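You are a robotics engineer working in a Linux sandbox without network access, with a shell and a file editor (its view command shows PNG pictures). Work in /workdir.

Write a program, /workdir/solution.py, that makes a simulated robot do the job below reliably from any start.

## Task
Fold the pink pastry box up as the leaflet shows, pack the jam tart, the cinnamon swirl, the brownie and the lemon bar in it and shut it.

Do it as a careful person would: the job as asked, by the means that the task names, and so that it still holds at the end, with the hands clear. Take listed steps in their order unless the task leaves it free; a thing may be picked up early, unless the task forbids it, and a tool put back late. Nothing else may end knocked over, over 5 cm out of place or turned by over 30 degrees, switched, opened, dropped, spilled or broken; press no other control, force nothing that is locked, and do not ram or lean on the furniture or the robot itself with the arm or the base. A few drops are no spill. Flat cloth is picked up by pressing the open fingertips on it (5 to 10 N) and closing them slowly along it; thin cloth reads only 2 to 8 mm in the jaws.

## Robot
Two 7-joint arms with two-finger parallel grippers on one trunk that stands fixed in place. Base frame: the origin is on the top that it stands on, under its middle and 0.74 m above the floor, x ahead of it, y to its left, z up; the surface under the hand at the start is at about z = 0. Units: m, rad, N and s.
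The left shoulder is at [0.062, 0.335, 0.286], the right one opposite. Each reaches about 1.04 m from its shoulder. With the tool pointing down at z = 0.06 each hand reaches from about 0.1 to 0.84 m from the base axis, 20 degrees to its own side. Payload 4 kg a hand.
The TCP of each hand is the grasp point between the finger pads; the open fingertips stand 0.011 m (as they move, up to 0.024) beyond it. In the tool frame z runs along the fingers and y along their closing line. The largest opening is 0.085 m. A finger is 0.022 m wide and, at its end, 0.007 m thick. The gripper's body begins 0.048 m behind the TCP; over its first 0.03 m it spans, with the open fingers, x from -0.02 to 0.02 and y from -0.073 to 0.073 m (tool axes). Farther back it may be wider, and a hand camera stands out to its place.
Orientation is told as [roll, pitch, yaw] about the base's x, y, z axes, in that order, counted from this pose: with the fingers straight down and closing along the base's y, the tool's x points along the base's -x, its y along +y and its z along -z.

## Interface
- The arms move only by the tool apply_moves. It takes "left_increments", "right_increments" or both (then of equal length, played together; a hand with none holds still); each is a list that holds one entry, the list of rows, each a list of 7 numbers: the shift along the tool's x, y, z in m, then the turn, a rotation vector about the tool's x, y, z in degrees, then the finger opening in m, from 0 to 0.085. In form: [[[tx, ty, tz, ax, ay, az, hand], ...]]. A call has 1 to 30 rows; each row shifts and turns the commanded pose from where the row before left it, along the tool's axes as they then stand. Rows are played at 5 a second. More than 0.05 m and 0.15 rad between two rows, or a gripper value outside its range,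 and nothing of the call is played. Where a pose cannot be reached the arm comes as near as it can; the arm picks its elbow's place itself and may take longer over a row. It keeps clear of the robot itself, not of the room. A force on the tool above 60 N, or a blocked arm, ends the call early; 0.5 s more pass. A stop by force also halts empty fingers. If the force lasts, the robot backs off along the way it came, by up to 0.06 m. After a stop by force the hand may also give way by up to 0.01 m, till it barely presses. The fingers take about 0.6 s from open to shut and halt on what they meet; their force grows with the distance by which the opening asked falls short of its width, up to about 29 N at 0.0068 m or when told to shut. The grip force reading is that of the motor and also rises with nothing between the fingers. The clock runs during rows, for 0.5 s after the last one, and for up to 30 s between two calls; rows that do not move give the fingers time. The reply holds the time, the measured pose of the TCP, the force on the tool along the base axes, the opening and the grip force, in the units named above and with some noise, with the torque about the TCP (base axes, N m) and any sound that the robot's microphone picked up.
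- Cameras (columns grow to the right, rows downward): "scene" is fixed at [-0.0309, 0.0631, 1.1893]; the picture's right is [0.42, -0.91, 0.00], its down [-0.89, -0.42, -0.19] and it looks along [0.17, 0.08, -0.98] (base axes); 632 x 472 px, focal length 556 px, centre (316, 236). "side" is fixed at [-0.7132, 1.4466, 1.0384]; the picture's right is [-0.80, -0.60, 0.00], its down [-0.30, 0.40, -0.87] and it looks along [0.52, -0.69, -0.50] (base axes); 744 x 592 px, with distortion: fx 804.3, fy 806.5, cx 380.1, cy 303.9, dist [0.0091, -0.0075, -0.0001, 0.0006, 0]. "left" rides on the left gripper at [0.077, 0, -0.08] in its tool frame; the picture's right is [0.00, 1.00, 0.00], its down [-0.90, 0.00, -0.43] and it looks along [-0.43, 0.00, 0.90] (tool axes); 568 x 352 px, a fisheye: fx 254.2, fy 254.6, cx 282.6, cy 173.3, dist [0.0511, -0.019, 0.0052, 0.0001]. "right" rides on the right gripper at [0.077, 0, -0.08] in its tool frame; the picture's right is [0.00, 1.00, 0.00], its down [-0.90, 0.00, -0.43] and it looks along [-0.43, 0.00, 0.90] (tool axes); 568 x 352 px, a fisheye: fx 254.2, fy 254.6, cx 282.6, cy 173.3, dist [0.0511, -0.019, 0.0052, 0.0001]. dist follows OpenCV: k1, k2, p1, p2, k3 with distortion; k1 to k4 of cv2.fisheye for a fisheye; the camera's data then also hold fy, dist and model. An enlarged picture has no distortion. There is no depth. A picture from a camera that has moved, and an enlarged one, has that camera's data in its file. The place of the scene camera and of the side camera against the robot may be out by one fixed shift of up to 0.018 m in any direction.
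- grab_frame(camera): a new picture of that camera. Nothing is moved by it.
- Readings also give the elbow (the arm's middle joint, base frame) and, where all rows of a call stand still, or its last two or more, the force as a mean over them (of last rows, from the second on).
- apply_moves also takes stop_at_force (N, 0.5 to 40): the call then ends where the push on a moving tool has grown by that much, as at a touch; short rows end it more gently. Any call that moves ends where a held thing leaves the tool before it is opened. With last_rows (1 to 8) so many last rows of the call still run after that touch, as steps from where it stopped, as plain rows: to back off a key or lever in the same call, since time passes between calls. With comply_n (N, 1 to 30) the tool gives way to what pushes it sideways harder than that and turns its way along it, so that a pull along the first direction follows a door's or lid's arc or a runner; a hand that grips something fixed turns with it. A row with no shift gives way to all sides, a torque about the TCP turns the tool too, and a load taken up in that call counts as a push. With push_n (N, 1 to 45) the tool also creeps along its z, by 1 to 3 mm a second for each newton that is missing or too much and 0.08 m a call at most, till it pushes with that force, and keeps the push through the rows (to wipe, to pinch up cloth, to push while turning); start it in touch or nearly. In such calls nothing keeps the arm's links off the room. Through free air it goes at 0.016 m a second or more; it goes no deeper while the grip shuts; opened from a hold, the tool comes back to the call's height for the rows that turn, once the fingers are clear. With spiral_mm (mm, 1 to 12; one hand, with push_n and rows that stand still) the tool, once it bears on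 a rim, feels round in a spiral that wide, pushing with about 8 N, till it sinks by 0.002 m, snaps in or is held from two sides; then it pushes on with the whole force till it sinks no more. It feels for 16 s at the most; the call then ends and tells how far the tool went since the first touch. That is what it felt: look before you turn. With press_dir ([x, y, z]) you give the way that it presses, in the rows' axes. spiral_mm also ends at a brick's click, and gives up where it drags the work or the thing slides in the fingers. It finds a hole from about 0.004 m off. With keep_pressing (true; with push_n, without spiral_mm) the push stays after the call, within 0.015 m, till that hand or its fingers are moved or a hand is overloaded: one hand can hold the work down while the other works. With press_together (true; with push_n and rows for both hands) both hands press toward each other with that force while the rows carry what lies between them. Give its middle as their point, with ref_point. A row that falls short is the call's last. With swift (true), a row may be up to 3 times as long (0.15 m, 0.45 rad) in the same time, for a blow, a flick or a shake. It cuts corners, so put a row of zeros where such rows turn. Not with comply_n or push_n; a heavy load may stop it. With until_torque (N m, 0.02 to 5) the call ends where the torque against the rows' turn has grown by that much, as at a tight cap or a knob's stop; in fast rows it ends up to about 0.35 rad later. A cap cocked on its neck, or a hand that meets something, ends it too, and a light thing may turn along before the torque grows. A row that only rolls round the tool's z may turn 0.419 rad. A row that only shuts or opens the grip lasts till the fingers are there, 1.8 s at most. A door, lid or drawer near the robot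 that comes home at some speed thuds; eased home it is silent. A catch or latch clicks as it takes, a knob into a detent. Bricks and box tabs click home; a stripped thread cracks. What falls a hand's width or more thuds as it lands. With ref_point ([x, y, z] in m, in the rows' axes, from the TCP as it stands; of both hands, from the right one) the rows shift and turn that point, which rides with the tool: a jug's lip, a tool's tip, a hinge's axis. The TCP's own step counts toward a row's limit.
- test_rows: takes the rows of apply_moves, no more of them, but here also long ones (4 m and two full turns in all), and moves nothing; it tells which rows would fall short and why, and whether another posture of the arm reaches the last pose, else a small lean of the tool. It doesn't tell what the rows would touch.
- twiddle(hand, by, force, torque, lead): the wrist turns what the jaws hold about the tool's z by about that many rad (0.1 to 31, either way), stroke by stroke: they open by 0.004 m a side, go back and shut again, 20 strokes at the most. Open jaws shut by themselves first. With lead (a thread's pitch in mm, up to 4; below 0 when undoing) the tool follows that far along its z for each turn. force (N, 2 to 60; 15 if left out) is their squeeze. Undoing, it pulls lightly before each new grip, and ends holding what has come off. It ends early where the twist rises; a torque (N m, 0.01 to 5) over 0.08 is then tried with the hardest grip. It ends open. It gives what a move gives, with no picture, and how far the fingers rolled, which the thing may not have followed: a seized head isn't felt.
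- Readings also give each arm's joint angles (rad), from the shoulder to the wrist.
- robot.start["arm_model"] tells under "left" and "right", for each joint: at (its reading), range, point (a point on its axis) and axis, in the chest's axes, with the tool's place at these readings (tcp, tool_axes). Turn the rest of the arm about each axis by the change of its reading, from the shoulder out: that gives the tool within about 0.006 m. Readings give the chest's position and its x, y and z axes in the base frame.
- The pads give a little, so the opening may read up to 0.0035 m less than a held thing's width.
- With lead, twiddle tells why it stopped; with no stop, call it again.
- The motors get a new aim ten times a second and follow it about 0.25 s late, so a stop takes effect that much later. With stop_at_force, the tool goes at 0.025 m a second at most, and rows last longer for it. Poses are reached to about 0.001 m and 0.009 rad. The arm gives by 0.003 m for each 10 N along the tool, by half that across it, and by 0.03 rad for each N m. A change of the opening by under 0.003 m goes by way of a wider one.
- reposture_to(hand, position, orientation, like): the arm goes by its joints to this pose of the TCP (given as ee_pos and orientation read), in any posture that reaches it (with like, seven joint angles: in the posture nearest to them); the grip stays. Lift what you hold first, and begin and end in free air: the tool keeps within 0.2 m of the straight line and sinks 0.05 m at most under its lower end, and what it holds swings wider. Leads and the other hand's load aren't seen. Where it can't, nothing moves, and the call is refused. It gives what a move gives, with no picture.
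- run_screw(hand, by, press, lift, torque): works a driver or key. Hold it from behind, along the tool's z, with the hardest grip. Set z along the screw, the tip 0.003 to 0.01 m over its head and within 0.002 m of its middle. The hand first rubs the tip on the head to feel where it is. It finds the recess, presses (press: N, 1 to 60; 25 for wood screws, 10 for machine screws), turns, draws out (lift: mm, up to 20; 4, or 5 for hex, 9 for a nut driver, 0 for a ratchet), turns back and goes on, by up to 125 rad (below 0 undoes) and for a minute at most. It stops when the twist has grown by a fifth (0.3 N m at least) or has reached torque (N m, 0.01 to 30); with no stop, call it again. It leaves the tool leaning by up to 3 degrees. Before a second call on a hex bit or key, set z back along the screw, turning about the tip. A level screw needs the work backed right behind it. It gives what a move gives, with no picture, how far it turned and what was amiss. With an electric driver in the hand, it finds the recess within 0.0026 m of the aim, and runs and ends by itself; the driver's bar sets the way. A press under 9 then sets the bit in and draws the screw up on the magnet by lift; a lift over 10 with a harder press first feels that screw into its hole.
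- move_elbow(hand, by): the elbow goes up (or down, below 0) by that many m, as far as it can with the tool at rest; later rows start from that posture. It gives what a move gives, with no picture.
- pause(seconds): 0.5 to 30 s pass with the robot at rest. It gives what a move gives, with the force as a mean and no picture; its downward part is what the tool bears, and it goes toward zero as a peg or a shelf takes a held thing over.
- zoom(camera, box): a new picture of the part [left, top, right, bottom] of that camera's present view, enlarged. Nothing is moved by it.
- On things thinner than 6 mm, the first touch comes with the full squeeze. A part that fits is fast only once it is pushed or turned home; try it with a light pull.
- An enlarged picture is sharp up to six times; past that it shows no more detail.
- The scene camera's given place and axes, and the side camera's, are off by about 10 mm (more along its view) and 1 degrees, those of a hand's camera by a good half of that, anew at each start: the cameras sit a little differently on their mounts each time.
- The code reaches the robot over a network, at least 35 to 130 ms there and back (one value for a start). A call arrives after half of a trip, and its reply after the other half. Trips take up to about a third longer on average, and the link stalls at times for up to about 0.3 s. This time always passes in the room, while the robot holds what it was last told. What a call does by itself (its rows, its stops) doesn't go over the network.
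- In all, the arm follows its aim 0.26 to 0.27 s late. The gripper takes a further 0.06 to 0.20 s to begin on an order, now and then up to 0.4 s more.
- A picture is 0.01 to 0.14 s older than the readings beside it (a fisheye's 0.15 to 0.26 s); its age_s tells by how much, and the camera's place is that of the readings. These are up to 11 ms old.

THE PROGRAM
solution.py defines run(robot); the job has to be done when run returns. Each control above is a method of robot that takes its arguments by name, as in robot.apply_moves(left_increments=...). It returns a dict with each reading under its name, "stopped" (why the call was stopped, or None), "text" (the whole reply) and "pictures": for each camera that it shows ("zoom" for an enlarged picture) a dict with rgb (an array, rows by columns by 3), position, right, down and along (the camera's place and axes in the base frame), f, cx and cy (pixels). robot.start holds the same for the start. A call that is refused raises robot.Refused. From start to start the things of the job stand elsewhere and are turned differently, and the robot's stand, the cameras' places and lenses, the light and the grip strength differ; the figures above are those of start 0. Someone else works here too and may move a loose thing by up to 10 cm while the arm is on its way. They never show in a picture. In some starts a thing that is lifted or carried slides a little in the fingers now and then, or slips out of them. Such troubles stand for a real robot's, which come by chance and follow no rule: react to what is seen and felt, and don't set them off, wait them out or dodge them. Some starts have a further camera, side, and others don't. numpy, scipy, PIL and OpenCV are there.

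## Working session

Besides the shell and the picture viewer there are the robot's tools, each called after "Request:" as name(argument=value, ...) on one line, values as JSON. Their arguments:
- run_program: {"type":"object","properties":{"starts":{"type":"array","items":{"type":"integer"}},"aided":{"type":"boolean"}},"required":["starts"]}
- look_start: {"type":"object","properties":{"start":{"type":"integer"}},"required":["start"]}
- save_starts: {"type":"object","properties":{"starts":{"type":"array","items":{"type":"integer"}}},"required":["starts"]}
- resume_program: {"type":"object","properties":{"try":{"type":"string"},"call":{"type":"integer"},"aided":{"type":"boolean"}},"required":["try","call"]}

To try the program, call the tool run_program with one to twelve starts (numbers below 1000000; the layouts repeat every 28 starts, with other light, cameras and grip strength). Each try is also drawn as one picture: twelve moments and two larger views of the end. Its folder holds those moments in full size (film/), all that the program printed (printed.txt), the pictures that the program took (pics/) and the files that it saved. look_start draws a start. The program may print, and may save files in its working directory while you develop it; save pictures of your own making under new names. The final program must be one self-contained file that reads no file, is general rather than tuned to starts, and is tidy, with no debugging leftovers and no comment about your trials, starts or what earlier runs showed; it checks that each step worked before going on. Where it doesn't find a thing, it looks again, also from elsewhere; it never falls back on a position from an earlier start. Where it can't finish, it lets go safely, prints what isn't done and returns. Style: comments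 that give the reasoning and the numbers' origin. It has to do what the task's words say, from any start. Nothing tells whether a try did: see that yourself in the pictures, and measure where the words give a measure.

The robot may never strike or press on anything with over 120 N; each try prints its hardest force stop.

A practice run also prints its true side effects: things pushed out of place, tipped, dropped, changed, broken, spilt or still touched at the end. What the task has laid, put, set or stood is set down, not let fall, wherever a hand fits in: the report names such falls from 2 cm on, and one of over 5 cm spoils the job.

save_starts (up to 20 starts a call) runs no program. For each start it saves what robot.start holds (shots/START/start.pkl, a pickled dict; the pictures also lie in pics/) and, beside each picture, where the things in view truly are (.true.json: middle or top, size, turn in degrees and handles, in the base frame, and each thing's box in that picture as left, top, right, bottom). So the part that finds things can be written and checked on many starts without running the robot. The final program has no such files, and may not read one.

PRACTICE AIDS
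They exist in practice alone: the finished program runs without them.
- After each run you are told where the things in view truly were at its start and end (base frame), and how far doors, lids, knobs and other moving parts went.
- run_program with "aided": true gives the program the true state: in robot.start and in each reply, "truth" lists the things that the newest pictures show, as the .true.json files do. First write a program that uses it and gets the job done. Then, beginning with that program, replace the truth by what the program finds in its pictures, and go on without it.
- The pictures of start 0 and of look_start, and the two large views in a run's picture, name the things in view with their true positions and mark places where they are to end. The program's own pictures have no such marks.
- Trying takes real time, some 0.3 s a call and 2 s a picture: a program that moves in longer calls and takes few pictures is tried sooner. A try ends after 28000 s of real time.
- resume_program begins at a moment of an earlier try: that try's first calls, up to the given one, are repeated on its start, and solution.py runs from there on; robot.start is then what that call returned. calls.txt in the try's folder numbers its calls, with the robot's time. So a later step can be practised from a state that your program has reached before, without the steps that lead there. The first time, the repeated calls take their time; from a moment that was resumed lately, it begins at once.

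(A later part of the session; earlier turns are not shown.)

View /tmp/v.png

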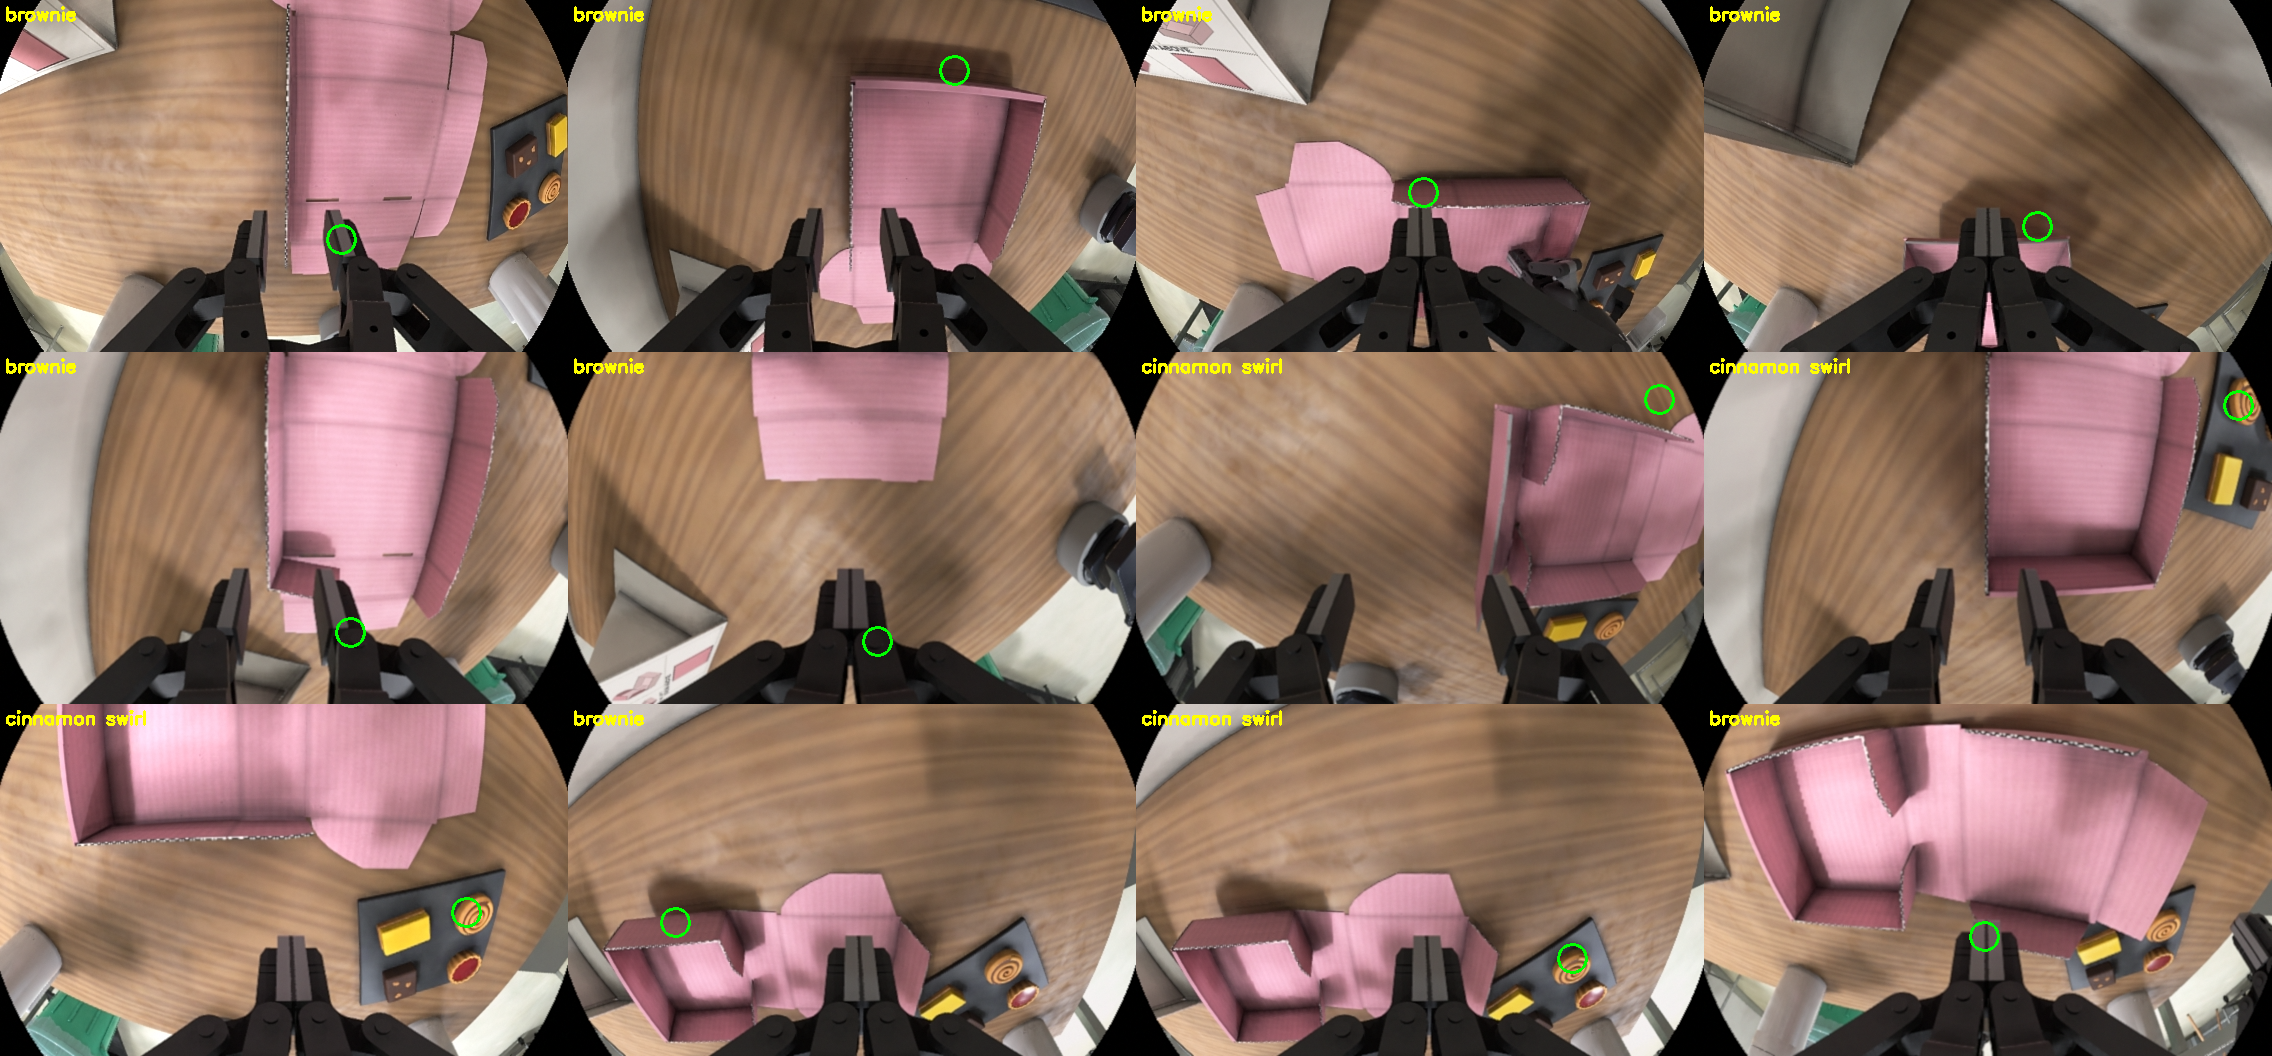

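```bash
cd /workdir; wc -l src/*.py dev/*.py
```

```text
   205 src/a_geo.py
   313 src/b_view.py
   118 src/c_room.py
   252 src/d_arm.py
   250 src/e_plan.py
   350 src/f_folds.py
   356 src/g_job.py
    13 dev/bel.py
    33 dev/e1.py
    10 dev/e10.py
    14 dev/e11.py
    23 dev/e12.py
    18 dev/e13.py
    28 dev/e14.py
    32 dev/e15.py
    53 dev/e16.py
    44 dev/e17.py
    26 dev/e18.py
    24 dev/e19.py
    20 dev/e2.py
    20 dev/e3.py
     9 dev/e3a.py
    31 dev/e4.py
    26 dev/e5.py
    35 dev/e6.py
    16 dev/e7.py
    14 dev/e8.py
    12 dev/e9.py
     9 dev/ed.py
    19 dev/gaps.py
   241 dev/hooks.py
    32 dev/layout.py
    33 dev/layout2.py
    31 dev/lib.py
   101 dev/lib0.py
   196 dev/lib1.py
    79 dev/mock.py
    11 dev/mont.py
    34 dev/pcol.py
    26 dev/ploc.py
    16 dev/recs.py
    24 dev/rooms.py
    19 dev/s1.py
    23 dev/vis.py
    28 dev/x1.py
    19 dev/x2.py
  3286 total
```

```bash
cd /workdir; cat src/a_geo.py src/b_view.py
```

```text
"""Fold the pink pastry box as its leaflet shows, pack four pastries and shut it.

Lengths are in mm and angles in degrees, except where the robot's interface is called.

The box frame has its origin under the middle of the base panel, u to the right and v toward
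the lid. Every fold is written in that frame, for a holder hand, which pins the box to the
table, and a worker hand. A planner finds a place on the table where both hands can do the
fold, and the box is slid there first. The hand cameras measure the box before and after
every fold.
"""
import collections
import contextlib
import copy
import itertools
import re

import cv2
import numpy as np
from scipy import ndimage
from scipy.sparse import coo_matrix
from scipy.sparse.csgraph import dijkstra
from scipy.spatial.transform import Rotation


class Trouble(Exception):
    """Something went other than planned; the step in hand may be tried again."""


class OutOfReach(Trouble):
    """An arm cannot do it from here; the box has to stand elsewhere."""


class GiveUp(Exception):
    """The job cannot be finished."""


# ---------------------------------------------------------------------------- geometry

UP = np.array([0.0, 0.0, 1.0])


def rotation(vector):
    """Matrices for rotation vectors given in degrees; any leading dimensions."""
    vector = np.asarray(vector, float)
    flat = Rotation.from_rotvec(np.radians(vector.reshape(-1, 3))).as_matrix()
    return flat.reshape(vector.shape + (3,))


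def heading(angle):
    """Unit vectors in the plane."""
    angle = np.radians(angle)
    return np.stack([np.cos(angle), np.sin(angle)], -1)


def bearing(vector):
    vector = np.asarray(vector)
    return np.degrees(np.arctan2(vector[..., 1], vector[..., 0]))


def wrap(angle):
    return (angle + 180) % 360 - 180


def length(vector):
    return np.linalg.norm(vector, axis=-1)


def turned(points, angle):
    """Points (x, y, ...) turned about the vertical; further columns are kept."""
    points = np.asarray(points, float)
    c, s = np.cos(np.radians(angle)), np.sin(np.radians(angle))
    x, y = points[..., 0], points[..., 1]
    out = np.empty(np.broadcast(x, c).shape + points.shape[-1:])
    out[...] = points
    out[..., 0], out[..., 1] = c * x - s * y, s * x + c * y
    return out


def placed(points, place):
    """Points of a frame that stands at place = (x, y, yaw), told in the base frame."""
    place = np.asarray(place, float)
    out = turned(points, place[..., 2])
    out[..., :2] += place[..., :2]
    return out


def local(points, place):
    """The inverse of placed, for one place."""
    out = np.array(points, float)
    out[..., :2] -= place[:2]
    return turned(out, -place[2])


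def rectangle(width, depth):
    return np.array([[-1, -1], [1, -1], [1, 1], [-1, 1]]) * [width / 2, depth / 2]


def along_outline(corners, spacing):
    """Evenly spaced points on the sides of a polygon, with the number of each one's side."""
    points, sides = [], []
    for side, (a, b) in enumerate(zip(corners, np.roll(corners, -1, 0))):
        count = max(1, int(length(b - a) / spacing))
        points.append(a + np.outer((np.arange(count) + 0.5) / count, b - a))
        sides += [side] * count
    return np.vstack(points), np.array(sides)


# ---------------------------------------------------------------------------- the box

CARD = 1.7
WALL = 54.0


def mirrored(corners):
    return [(-u, v) for u, v in corners]


def symmetric(right_half):
    """A panel from the corners of its right half; its first side is the crease."""
    return mirrored(right_half[:1]) + right_half + mirrored(right_half[:0:-1])


# The die cut, measured in rectified close-ups of the flat blank: name -> (the panel that it
# hangs on, its corners). Each outline begins with the crease. An angle of 0 is flat, 90 is
# the leaflet's finished fold. Parents come before their children. The base's own angle is its
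# tilt about the back crease, for the tray rears up when the lid is pressed to the table.
SIDE = [(81, -64.5), (81, 64.5), (135, 64.5), (135, -64.5)]
BACK_EAR = [(83, 64.5), (135, 64.5), (135, 102), (125, 122.5), (83, 122.5)]
FRONT_EAR = [(u, -v) for u, v in BACK_EAR]
WING = [(77.6, 126), (77.6, 243), (123, 225), (123, 177), (117, 155), (101, 135)]
PANELS = {
    "base": (None, symmetric([(81, 67), (81, -67)])),
    "right side": ("base", SIDE),
    "left side": ("base", mirrored(SIDE)),
    "right front ear": ("right side", FRONT_EAR),
    "left front ear": ("left side", mirrored(FRONT_EAR)),
    "front wall": ("base", symmetric([(81, -67), (81, -121)])),
    "wall top": ("front wall", symmetric([(79, -121), (79, -126)])),
    "inner wall": ("wall top", symmetric([(79, -126), (77.5, -179.5)])),
    "right back ear": ("right side", BACK_EAR),
    "left back ear": ("left side", mirrored(BACK_EAR)),
    "back wall": ("base", symmetric([(81, 67), (81, 121)])),
    "lid": ("back wall", symmetric([(77.6, 121), (77.6, 248)])),
    "right wing": ("lid", WING),
    "left wing": ("lid", mirrored(WING)),
    "flap": ("lid", symmetric([(75, 248), (61, 294)])),
}
NAMES = list(PANELS)
INDEX = {name: i for i, name in enumerate(NAMES)}


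class Panel:
    """One flat piece of the blank, with sample points along its border."""

    def __init__(self, name):
        parent, corners = PANELS[name]
        self.parent = INDEX.get(parent)
        self.corners = np.array([(u, v, CARD / 2) for u, v in corners])
        middle = self.corners.mean(0)
        sides = np.roll(self.corners, -1, 0) - self.corners
        sides /= length(sides)[:, None]
        normals = np.cross(sides, UP)
        self.normals = normals * np.sign(((self.corners - middle) * normals).sum(1))[:, None]
        # The axis is signed so that a positive angle lifts the panel off the table.
        self.axis = np.cross(UP, self.normals[0])
        self.border, side = along_outline(self.corners, 6)
        self.outward, self.tangent = self.normals[side], sides[side]
        self.cut = side > 0

    def covers(self, points, inset):
        return (((points[..., None, :] - self.corners) * self.normals).sum(-1) < -inset).all(-1)


PIECES = [Panel(name) for name in NAMES]
for piece, other in itertools.permutations(PIECES, 2):
    piece.cut &= ~other.covers(piece.border + 0.5 * piece.outward, 0)
OWNER = np.concatenate([np.full(len(p.border), i) for i, p in enumerate(PIECES)])
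BORDER, OUTWARD, TANGENT, CUT = (np.concatenate([getattr(p, key) for p in PIECES])
                                 for key in ("border", "outward", "tangent", "cut"))


def panel_frames(place, angles):
    """Rotation and shift that take each panel from the flat pattern to where it is."""
    turns = rotation([p.axis * a for p, a in zip(PIECES, angles)])
    table, frames = (rotation(UP * place[2]), np.array([place[0], place[1], 0.0])), []
    for piece, turn in zip(PIECES, turns):
        spin, shift = table if piece.parent is None else frames[piece.parent]
        frames.append((spin @ turn, shift + spin @ (piece.corners[0] - turn @ piece.corners[0])))
    return tuple(np.array(part) for part in zip(*frames))


def border_points(place, angles):
    spins, shifts = panel_frames(place, angles)
    return np.einsum("nij,nj->ni", spins[OWNER], BORDER) + shifts[OWNER]


def first_hit(frames, eye, rays):
    """How far along each ray from eye the card is met, in ray lengths; inf where it is not."""
    nearest = np.full(len(rays), np.inf)
    for piece, spin, shift in zip(PIECES, *frames):
        start, way = (eye - shift) @ spin, rays @ spin
        reach = (CARD / 2 - start[2]) / np.where(abs(way[:, 2]) < 1e-9, 1e-9, way[:, 2])
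        hit = (reach > 0) & piece.covers(start + reach[:, None] * way, -0.3)
        nearest[hit] = np.minimum(nearest, reach)[hit]
    return nearest


# ---------------------------------------------------------------------------- pictures

def ramp(value, low, high):
    return np.clip((value - low) / (high - low), 0, 1)


class View:
    """A picture with its camera and with maps of the colours that matter."""

    # The table's wood as log(red / green) and log(blue / green) under white light. It fills
    # much of every picture, so it serves as the grey card that takes out the colour cast.
    WOOD = np.array([0.235, -0.33])

    def __init__(self, picture, side, mount, laden=False):
        self.picture, self.side, self.mount, self.laden = picture, side, mount, laden
        logs = np.log(np.asarray(picture["rgb"], np.float32)[..., :3] + 4)
        red, blue = logs[..., 0] - logs[..., 1], logs[..., 2] - logs[..., 1]
        light = logs.mean(-1)
        woody = (abs(red - self.WOOD[0]) < 0.15) & (abs(blue - self.WOOD[1]) < 0.17) & (light > 3.7)
        cast, self.level = np.zeros(2), 4.6
        if woody.mean() > 0.03:
            cast = np.array([np.median(red[woody]), np.median(blue[woody])]) - self.WOOD
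            self.level = np.median(light[woody])
        self.red, self.blue = red - np.float32(cast[0]), blue - np.float32(cast[1])
        self.light = light - np.float32(self.level)
        # Hues of nearly black pixels are noise. The grippers are about as dark as a deep shadow.
        self.coloured, self.lit = ramp(self.light, -1.7, -1.4), ramp(self.light, -1.1, -0.8)
        # red + blue is about 0 for wood and greys, 0.2 for glaring and 0.45 for shaded pink.
        self.pink = (ramp(self.red + self.blue, 0.03, 0.4) * ramp(self.blue, -0.12, -0.02)
                     * ramp(self.red, 0.9, 0.75) * self.coloured)   # jam is redder
        self.wood = (ramp(self.red - self.blue, 0.3, 0.42) * ramp(self.red + self.blue, 0.16, 0.08)
                     * ramp(self.red, 0.08, 0.15) * ramp(self.blue, -0.62, -0.52) * self.coloured)
        self.slate = (ramp(self.red, 0.12, 0.06) * ramp(abs(self.blue), 0.25, 0.15)
                      * ramp(self.light, 0.1, -0.1) * self.lit)

    def pastry_colours(self):
        """Maps of the pastries' colours. Crust has the hue of the wood, but a stronger one."""
        red, blue = self.red, self.blue
        lemon = ramp(-blue - 1.5 * red, 0.2, 0.45)
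        jam = ramp(red + blue, 0.45, 0.65) * ramp(red, 0.6, 0.75)
        crust = ramp(red - blue, 0.64, 0.78) * ramp(blue, -0.25, -0.35) * (1 - lemon)
        chocolate = (ramp(red, 0.08, 0.16) * ramp(red, 0.6, 0.5) * ramp(red + blue, -0.05, 0.02)
                     * ramp(blue, -0.02, -0.08) * ramp(self.light, 0.1, -0.1))
        cake = np.max([lemon, jam, crust, chocolate], 0)
        # Glossy jam may glare in any shade from red to white, so it is told by what it is not.
        filling = 1 - np.max([lemon, crust, self.slate, self.wood], 0)
        return {"lemon": lemon, "crust": crust, "chocolate": chocolate, "filling": filling, "cake": cake}

    def pose(self, mount=None):
        """The camera's place and axes (rows), corrected by how it sits on its mount."""
        mount = self.mount if mount is None else mount
        axes = np.array([self.picture[key] for key in ("right", "down", "along")], float)
        return 1000 * np.asarray(self.picture["position"]) + mount[:3] @ axes, rotation(mount[3:]) @ axes

    def pixel(self, points, mount=None):
        """Array column and row of base frame points; far outside for points out of view."""
        eye, axes = self.pose(mount)
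        x, y, z = np.moveaxis((points - eye) @ axes.T, -1, 0)
        lens = self.picture
        off = np.hypot(x, y) + 1e-9
        angle = np.arctan2(off, z)
        k = np.append(lens.get("dist", []), np.zeros(5))
        if lens.get("model") == "fisheye":
            radius, seen = angle * np.polyval([k[3], k[2], k[1], k[0], 1], angle ** 2), angle < 1.08
        else:
            slope = np.tan(np.minimum(angle, 1))
            radius, seen = slope * np.polyval([k[4], k[1], k[0], 1], slope ** 2), angle < 0.8
        spot = np.stack([lens["cx"] - 0.5 + lens["f"] * radius * x / off,
                         lens["cy"] - 0.5 + lens.get("fy", lens["f"]) * radius * y / off], -1)
        return np.where(seen[..., None], spot, -1e3)

    def inside(self, spots, border=0):
        rows, columns = self.pink.shape
        return ((spots > border) & (spots < np.array([columns, rows]) - 1 - border)).all(-1)

    @staticmethod
    def sample(image, spots):
        return ndimage.map_coordinates(image, [spots[..., 1], spots[..., 0]], order=1)


class Map:
    """A grid of square cells on a level plane; rows run along x and columns along y."""

    def __init__(self, low, high, cell):
        self.low, self.cell = np.array(low, float), cell
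        axes = [np.arange(a, b, cell) for a, b in zip(low, high)]
        self.xy = np.stack(np.meshgrid(*axes, indexing="ij"), -1)

    def spots(self, view, height):
        return view.pixel(np.dstack([self.xy, np.full(self.xy.shape[:2], height)]))

    def drawn(self, polygons):
        image = np.zeros(self.xy.shape[:2], np.uint8)
        for corners in polygons:
            cells = (corners[:, :2] - self.low) / self.cell
            cv2.fillPoly(image, [np.round(16 * cells[:, ::-1]).astype(np.int32)], 1, shift=4)
        return image.astype(np.float32)

    def distances(self, taken):
        """How far each cell is from the border of the taken ones; below 0 inside."""
        return self.cell * (ndimage.distance_transform_edt(~taken) - ndimage.distance_transform_edt(taken))

    def match(self, polygons, yaws, bands):
        """Best place (x, y, yaw) of a shape, and its scores there. Each band (image, inner, outer)
        scores the image's mean between those distances from the outline, which are negative inside."""
        half = self.cell * np.ceil((max(length(p[:, :2]).max() for p in polygons) + bands[-1][2]) / self.cell)
        stamp = Map((-half, -half), (half + self.cell / 2,) * 2, self.cell)
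        best = (-np.inf,)
        for yaw in yaws:
            depth = stamp.distances(stamp.drawn([turned(p, yaw) for p in polygons]) > 0)
            masks = [(inner <= depth) & (depth <= outer) for _, inner, outer in bands]
            scores = np.array([cv2.filter2D(np.float32(band[0]), -1, mask / mask.sum(), borderType=cv2.BORDER_CONSTANT)
                               for band, mask in zip(bands, masks)])
            # Smoothing picks the middle where the best score is a plateau.
            total = ndimage.gaussian_filter(scores.sum(0), 2 / self.cell)
            at = np.unravel_index(total.argmax(), total.shape)
            if total[at] > best[0]:
                best = (total[at], np.append(self.xy[at], yaw), scores[:, at[0], at[1]])
        return best[1:]


class Tracker:
    """Kalman filter over the box's place, its fold angles and the two hand cameras' mounts.

    The card's cut edges show where pink ends: against the table, or at the grey corrugation
    of the edge itself. Since the blank's size is known, a few pictures from different hand
    poses also tell how the cameras sit, which the brief gives only to some 6 mm and 0.6 deg.
    """

    PLACE, FOLDS = slice(0, 3), slice(3, 3 + len(NAMES))
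    MOUNT = {"left": slice(FOLDS.stop, FOLDS.stop + 6), "right": slice(FOLDS.stop + 6, FOLDS.stop + 12)}

    def __init__(self):
        self.state = np.zeros(self.MOUNT["right"].stop)
        self.cover = np.diag(np.square([10, 10, 3] + [0.01] * len(NAMES) + [6, 6, 8, 0.7, 0.7, 0.7] * 2))
        self.loose = np.zeros(len(self.state), bool)

    @property
    def place(self):
        return self.state[self.PLACE].copy()

    @property
    def angles(self):
        return self.state[self.FOLDS].copy()

    def angle(self, name):
        return self.angles[INDEX[name]]

    def spread(self, name):
        """The standard deviation of a fold's angle."""
        return np.sqrt(self.cover.diagonal()[self.FOLDS][INDEX[name]])

    def mount(self, side):
        """A live window on the state, so that pictures taken earlier profit as it improves."""
        return self.state[self.MOUNT[side]]

    def _reset(self, index, value, spread):
        self.state[index] = value
        self.cover[index, :] = self.cover[:, index] = 0
        self.cover[index, index] = spread ** 2

    def expect_place(self, place, spread):
        """The box has been handled, which may also have bent the folds that are not locked."""
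        for index, sigma in enumerate((spread, spread, spread / 2)):
            self._reset(index, place[index], sigma)
        self.cover += np.diag(2.5 ** 2 * self.loose)

    def expect_angles(self, angles, spread):
        for name, angle in angles.items():
            self._reset(self.FOLDS.start + INDEX[name], angle, spread)
            self.loose[self.FOLDS.start + INDEX[name]] = spread > 1

    def _spots(self, view, state, chosen, face):
        spins, shifts = panel_frames(state[self.PLACE], state[self.FOLDS])
        owner = OWNER[chosen]
        points = np.einsum("nij,nj->ni", spins[owner], BORDER[chosen] + face[:, None] * UP)
        return view.pixel(points + shifts[owner], state[self.MOUNT[view.side]])

    def _edges(self, view, state):
        """The border samples that should show as an end of pink: their numbers, the face of the
        card that is turned to the camera, their pixels and outward normals in the picture."""
        mount = state[self.MOUNT[view.side]]
        frames = panel_frames(state[self.PLACE], state[self.FOLDS])
        spins, eye = frames[0][OWNER], view.pose(mount)[0]
        points, outward, tangent = (np.einsum("nij,nj->ni", spins, v) for v in (BORDER, OUTWARD, TANGENT))
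        points += frames[1][OWNER]
        face = np.sign(((eye - points) * spins[:, :, 2]).sum(1)) * CARD / 2
        points += face[:, None] * spins[:, :, 2]
        rays = points - eye
        across = np.cross(rays, tangent)
        across *= (np.sign((across * outward).sum(1)) / (length(across) + 1e-9))[:, None]
        # About 3 pixels to either side, the model must show card within, and nothing nearer.
        aside = across * length(rays)[:, None] * 3 / view.picture["f"]
        within, beyond = (first_hit(frames, eye, rays + s * aside) for s in (-1, 1))
        clear = first_hit(frames, eye, rays) > 1 - 4 / length(rays)
        spots = view.pixel(points, mount)
        # Against other card, only a cut edge that is turned to the camera shows.
        flutes = CUT & ((outward * rays).sum(1) < -0.5 * length(rays)) & (beyond > 1 + 6 / length(rays))
        good = clear & (within > 0.92) & np.isfinite(within) & (flutes | np.isinf(beyond)) & view.inside(spots, 6)
        normals = view.pixel(points + aside / 3, mount) - spots
        chosen = np.flatnonzero(good)
        return chosen, face[chosen], spots[chosen], (normals / (length(normals)[:, None] + 1e-9))[chosen]

    @staticmethod
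    def _falls(view, spots, normals, reach):
        """Offset and strength of the clearest fall in pinkness near each spot."""
        steps = np.arange(-reach - 1.5, reach + 1.51, 0.5)
        lines = spots[:, None] + steps[:, None] * normals[:, None]
        sideways = normals[:, None, ::-1] * [1, -1]
        profile = sum(view.sample(view.pink, lines + s * sideways) for s in (-1.5, 0, 1.5)) / 3
        fall = profile[:, :-4] - profile[:, 4:]
        steps = steps[2:-2]
        peak = (fall * (1 - 0.3 * abs(steps) / reach))[:, 1:-1].argmax(1) + 1
        before, top, after = (fall[np.arange(len(fall)), peak + k] for k in (-1, 0, 1))
        shift = np.clip((after - before) / (2 * np.maximum(2 * top - before - after, 1e-3)), -1, 1)
        # A hand in front of the card also ends the pink, but neither table nor card comes after.
        beyond = spots + (steps[peak] + 4)[:, None] * normals
        return steps[peak] + 0.5 * shift, top * (view.sample(view.wood + view.pink, beyond) > 0.35)

    def _fit(self, view, reaches):
        """Take in one picture, unless it shows too few of the expected edges. Returns how many
        it shows, less half of those that it should show and does not."""
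        state, prior = self.state.copy(), np.linalg.inv(self.cover)
        for reach in reaches:
            chosen, face, spots, normals = self._edges(view, state)
            if len(chosen) < 30:
                return 0
            offset, strength = self._falls(view, spots, normals, reach)
            # Samples that crowd on the same few pixels share one vote.
            vote = 1 / ramp(length(spots - spots[:, None]), 5, 0).sum(1)
            slopes = np.zeros((len(chosen), len(state) + 1))
            for index in np.r_[:self.FOLDS.stop, self.MOUNT[view.side]]:
                if self.cover[index, index] > 1e-3:
                    moved = state.copy()
                    moved[index] += 0.05
                    slopes[:, index] = ((self._spots(view, moved, chosen, face) - spots) * normals).sum(1) / 0.05
            slopes[abs(slopes) > 100] = 0
            slopes[:, -1] = 1   # blur moves all edges outward alike, by a fraction of a pixel
            step = np.zeros(len(state) + 1)
            for scale in (reach / 2, reach / 3, max(reach / 5, 0.6)):
                miss = offset - slopes @ step
                # Neighbouring samples err together, so each counts as if good to 1.5 pixels.
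                weight = vote * ramp(strength, 0.12, 0.3) / (1 + (miss / scale) ** 2) ** 2 / 1.5 ** 2
                known = slopes.T @ (weight[:, None] * slopes) + np.diag(np.append(0 * state, 4))
                known[:-1, :-1] += prior
                pull = slopes.T @ (weight * offset) + np.append(prior @ (self.state - state), 0)
                step = np.linalg.solve(known, pull)
            state += step[:-1]
        shown = (strength > 0.18) & (abs(offset - slopes @ step) < 1.3)
        unhidden = np.min([view.sample(view.wood + view.pink, spots + s * normals) for s in (-4, 4)], 0) > 0.35
        found, missing = vote[shown].sum(), vote[~shown & unhidden].sum()
        if found < max(12, 0.7 * missing):
            return 0
        self.state[:] = state
        self.cover = np.linalg.inv(known)[:-1, :-1]
        return found - missing / 2

    def _silhouette(self, view):
        """The panels' corners, cast on the table along the camera's rays."""
        eye = view.pose()[0]
        corners = [piece.corners @ spin.T + shift
                   for piece, spin, shift in zip(PIECES, *panel_frames(self.place, self.angles))]
        return [eye + (c - eye) * eye[2] / np.maximum(eye[2] - c[:, 2:], 20) for c in corners]

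    def _belied(self, view):
        """The area, in square cm, in which a picture contradicts the estimate: card that juts out
        of its silhouette, or table within. Pastries can pass for wood, in the box or in the hand.
        Only steep rays count, for flat ones magnify, and meet the pink drawings on the leaflet."""
        grid, panels, eye = Map(self.place[:2] - 400, self.place[:2] + 400, 2.5), self._silhouette(view), view.pose()[0]
        spots, card = grid.spots(view, 0), grid.drawn(panels) > 0
        plain = (view.sample(view.lit, spots) > 0.9) & (length(grid.xy - eye[:2]) < 1.2 * eye[2])
        pink = plain & (view.sample(view.pink, spots) > 0.4)
        jutting = ndimage.binary_propagation(card, mask=pink | card) & ~ndimage.binary_dilation(card, iterations=2)
        bare = plain & (view.sample(view.wood, spots) > 0.6) & ndimage.binary_erosion(card, iterations=2)
        bare &= ~ndimage.binary_dilation(grid.drawn(panels[:1]), iterations=8) & (not view.laden)
        return ndimage.binary_opening(jutting | bare).sum() * grid.cell ** 2 / 100

    def _seek(self, views, grid, yaws):
        """Put the estimate where the silhouette matches best; several views need a flat blank."""
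        pink = wood = 0
        for view in views:
            spots = grid.spots(view, 0)
            pink, wood = pink + view.sample(view.pink, spots), wood + view.sample(view.wood, spots)
        evidence = (pink - wood) / (pink + wood + 0.3)
        # The silhouette changes a little with the place, hence the second round.
        for _ in range(2):
            panels = [local(corners, self.place) for corners in self._silhouette(views[0])]
            self.expect_place(grid.match(panels, yaws, [(evidence, -np.inf, 0), (-evidence, 0, 25)])[0], 8)
            yaws = self.place[2] + np.arange(-6, 7, 2)

    def explain(self, views, guesses=({},), search=None):
        """Fit each guess at the fold angles to the pictures, and go on with the one that accounts
        for most edges; the first wins a tie. With search = (grid, yaws), the box is sought there.
        If every guess is belied by more than a thumb's area, nothing is changed."""
        before = best = copy.deepcopy(self)
        top_score = 0
        for rank, angles in enumerate(guesses):
            self._become(before)
            self.expect_angles(angles, 6)
            if search:
                self._seek(views, *search)
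            edges = sum(self._fit(view, (9, 6, 4, 2.5, 2) if search else (7, 4, 2.5, 2)) for view in views)
            belied = np.median([self._belied(view) for view in views if view.pose()[0][2] > 170] or [0])
            score = edges - 2 * belied - 4 * (rank > 0)
            if belied < 12 and score > top_score:
                top_score, best = score, copy.deepcopy(self)
        self._become(best)
        return best is not before

    def _become(self, other):
        self.state[:], self.cover, self.loose = other.state, other.cover.copy(), other.loose.copy()
```

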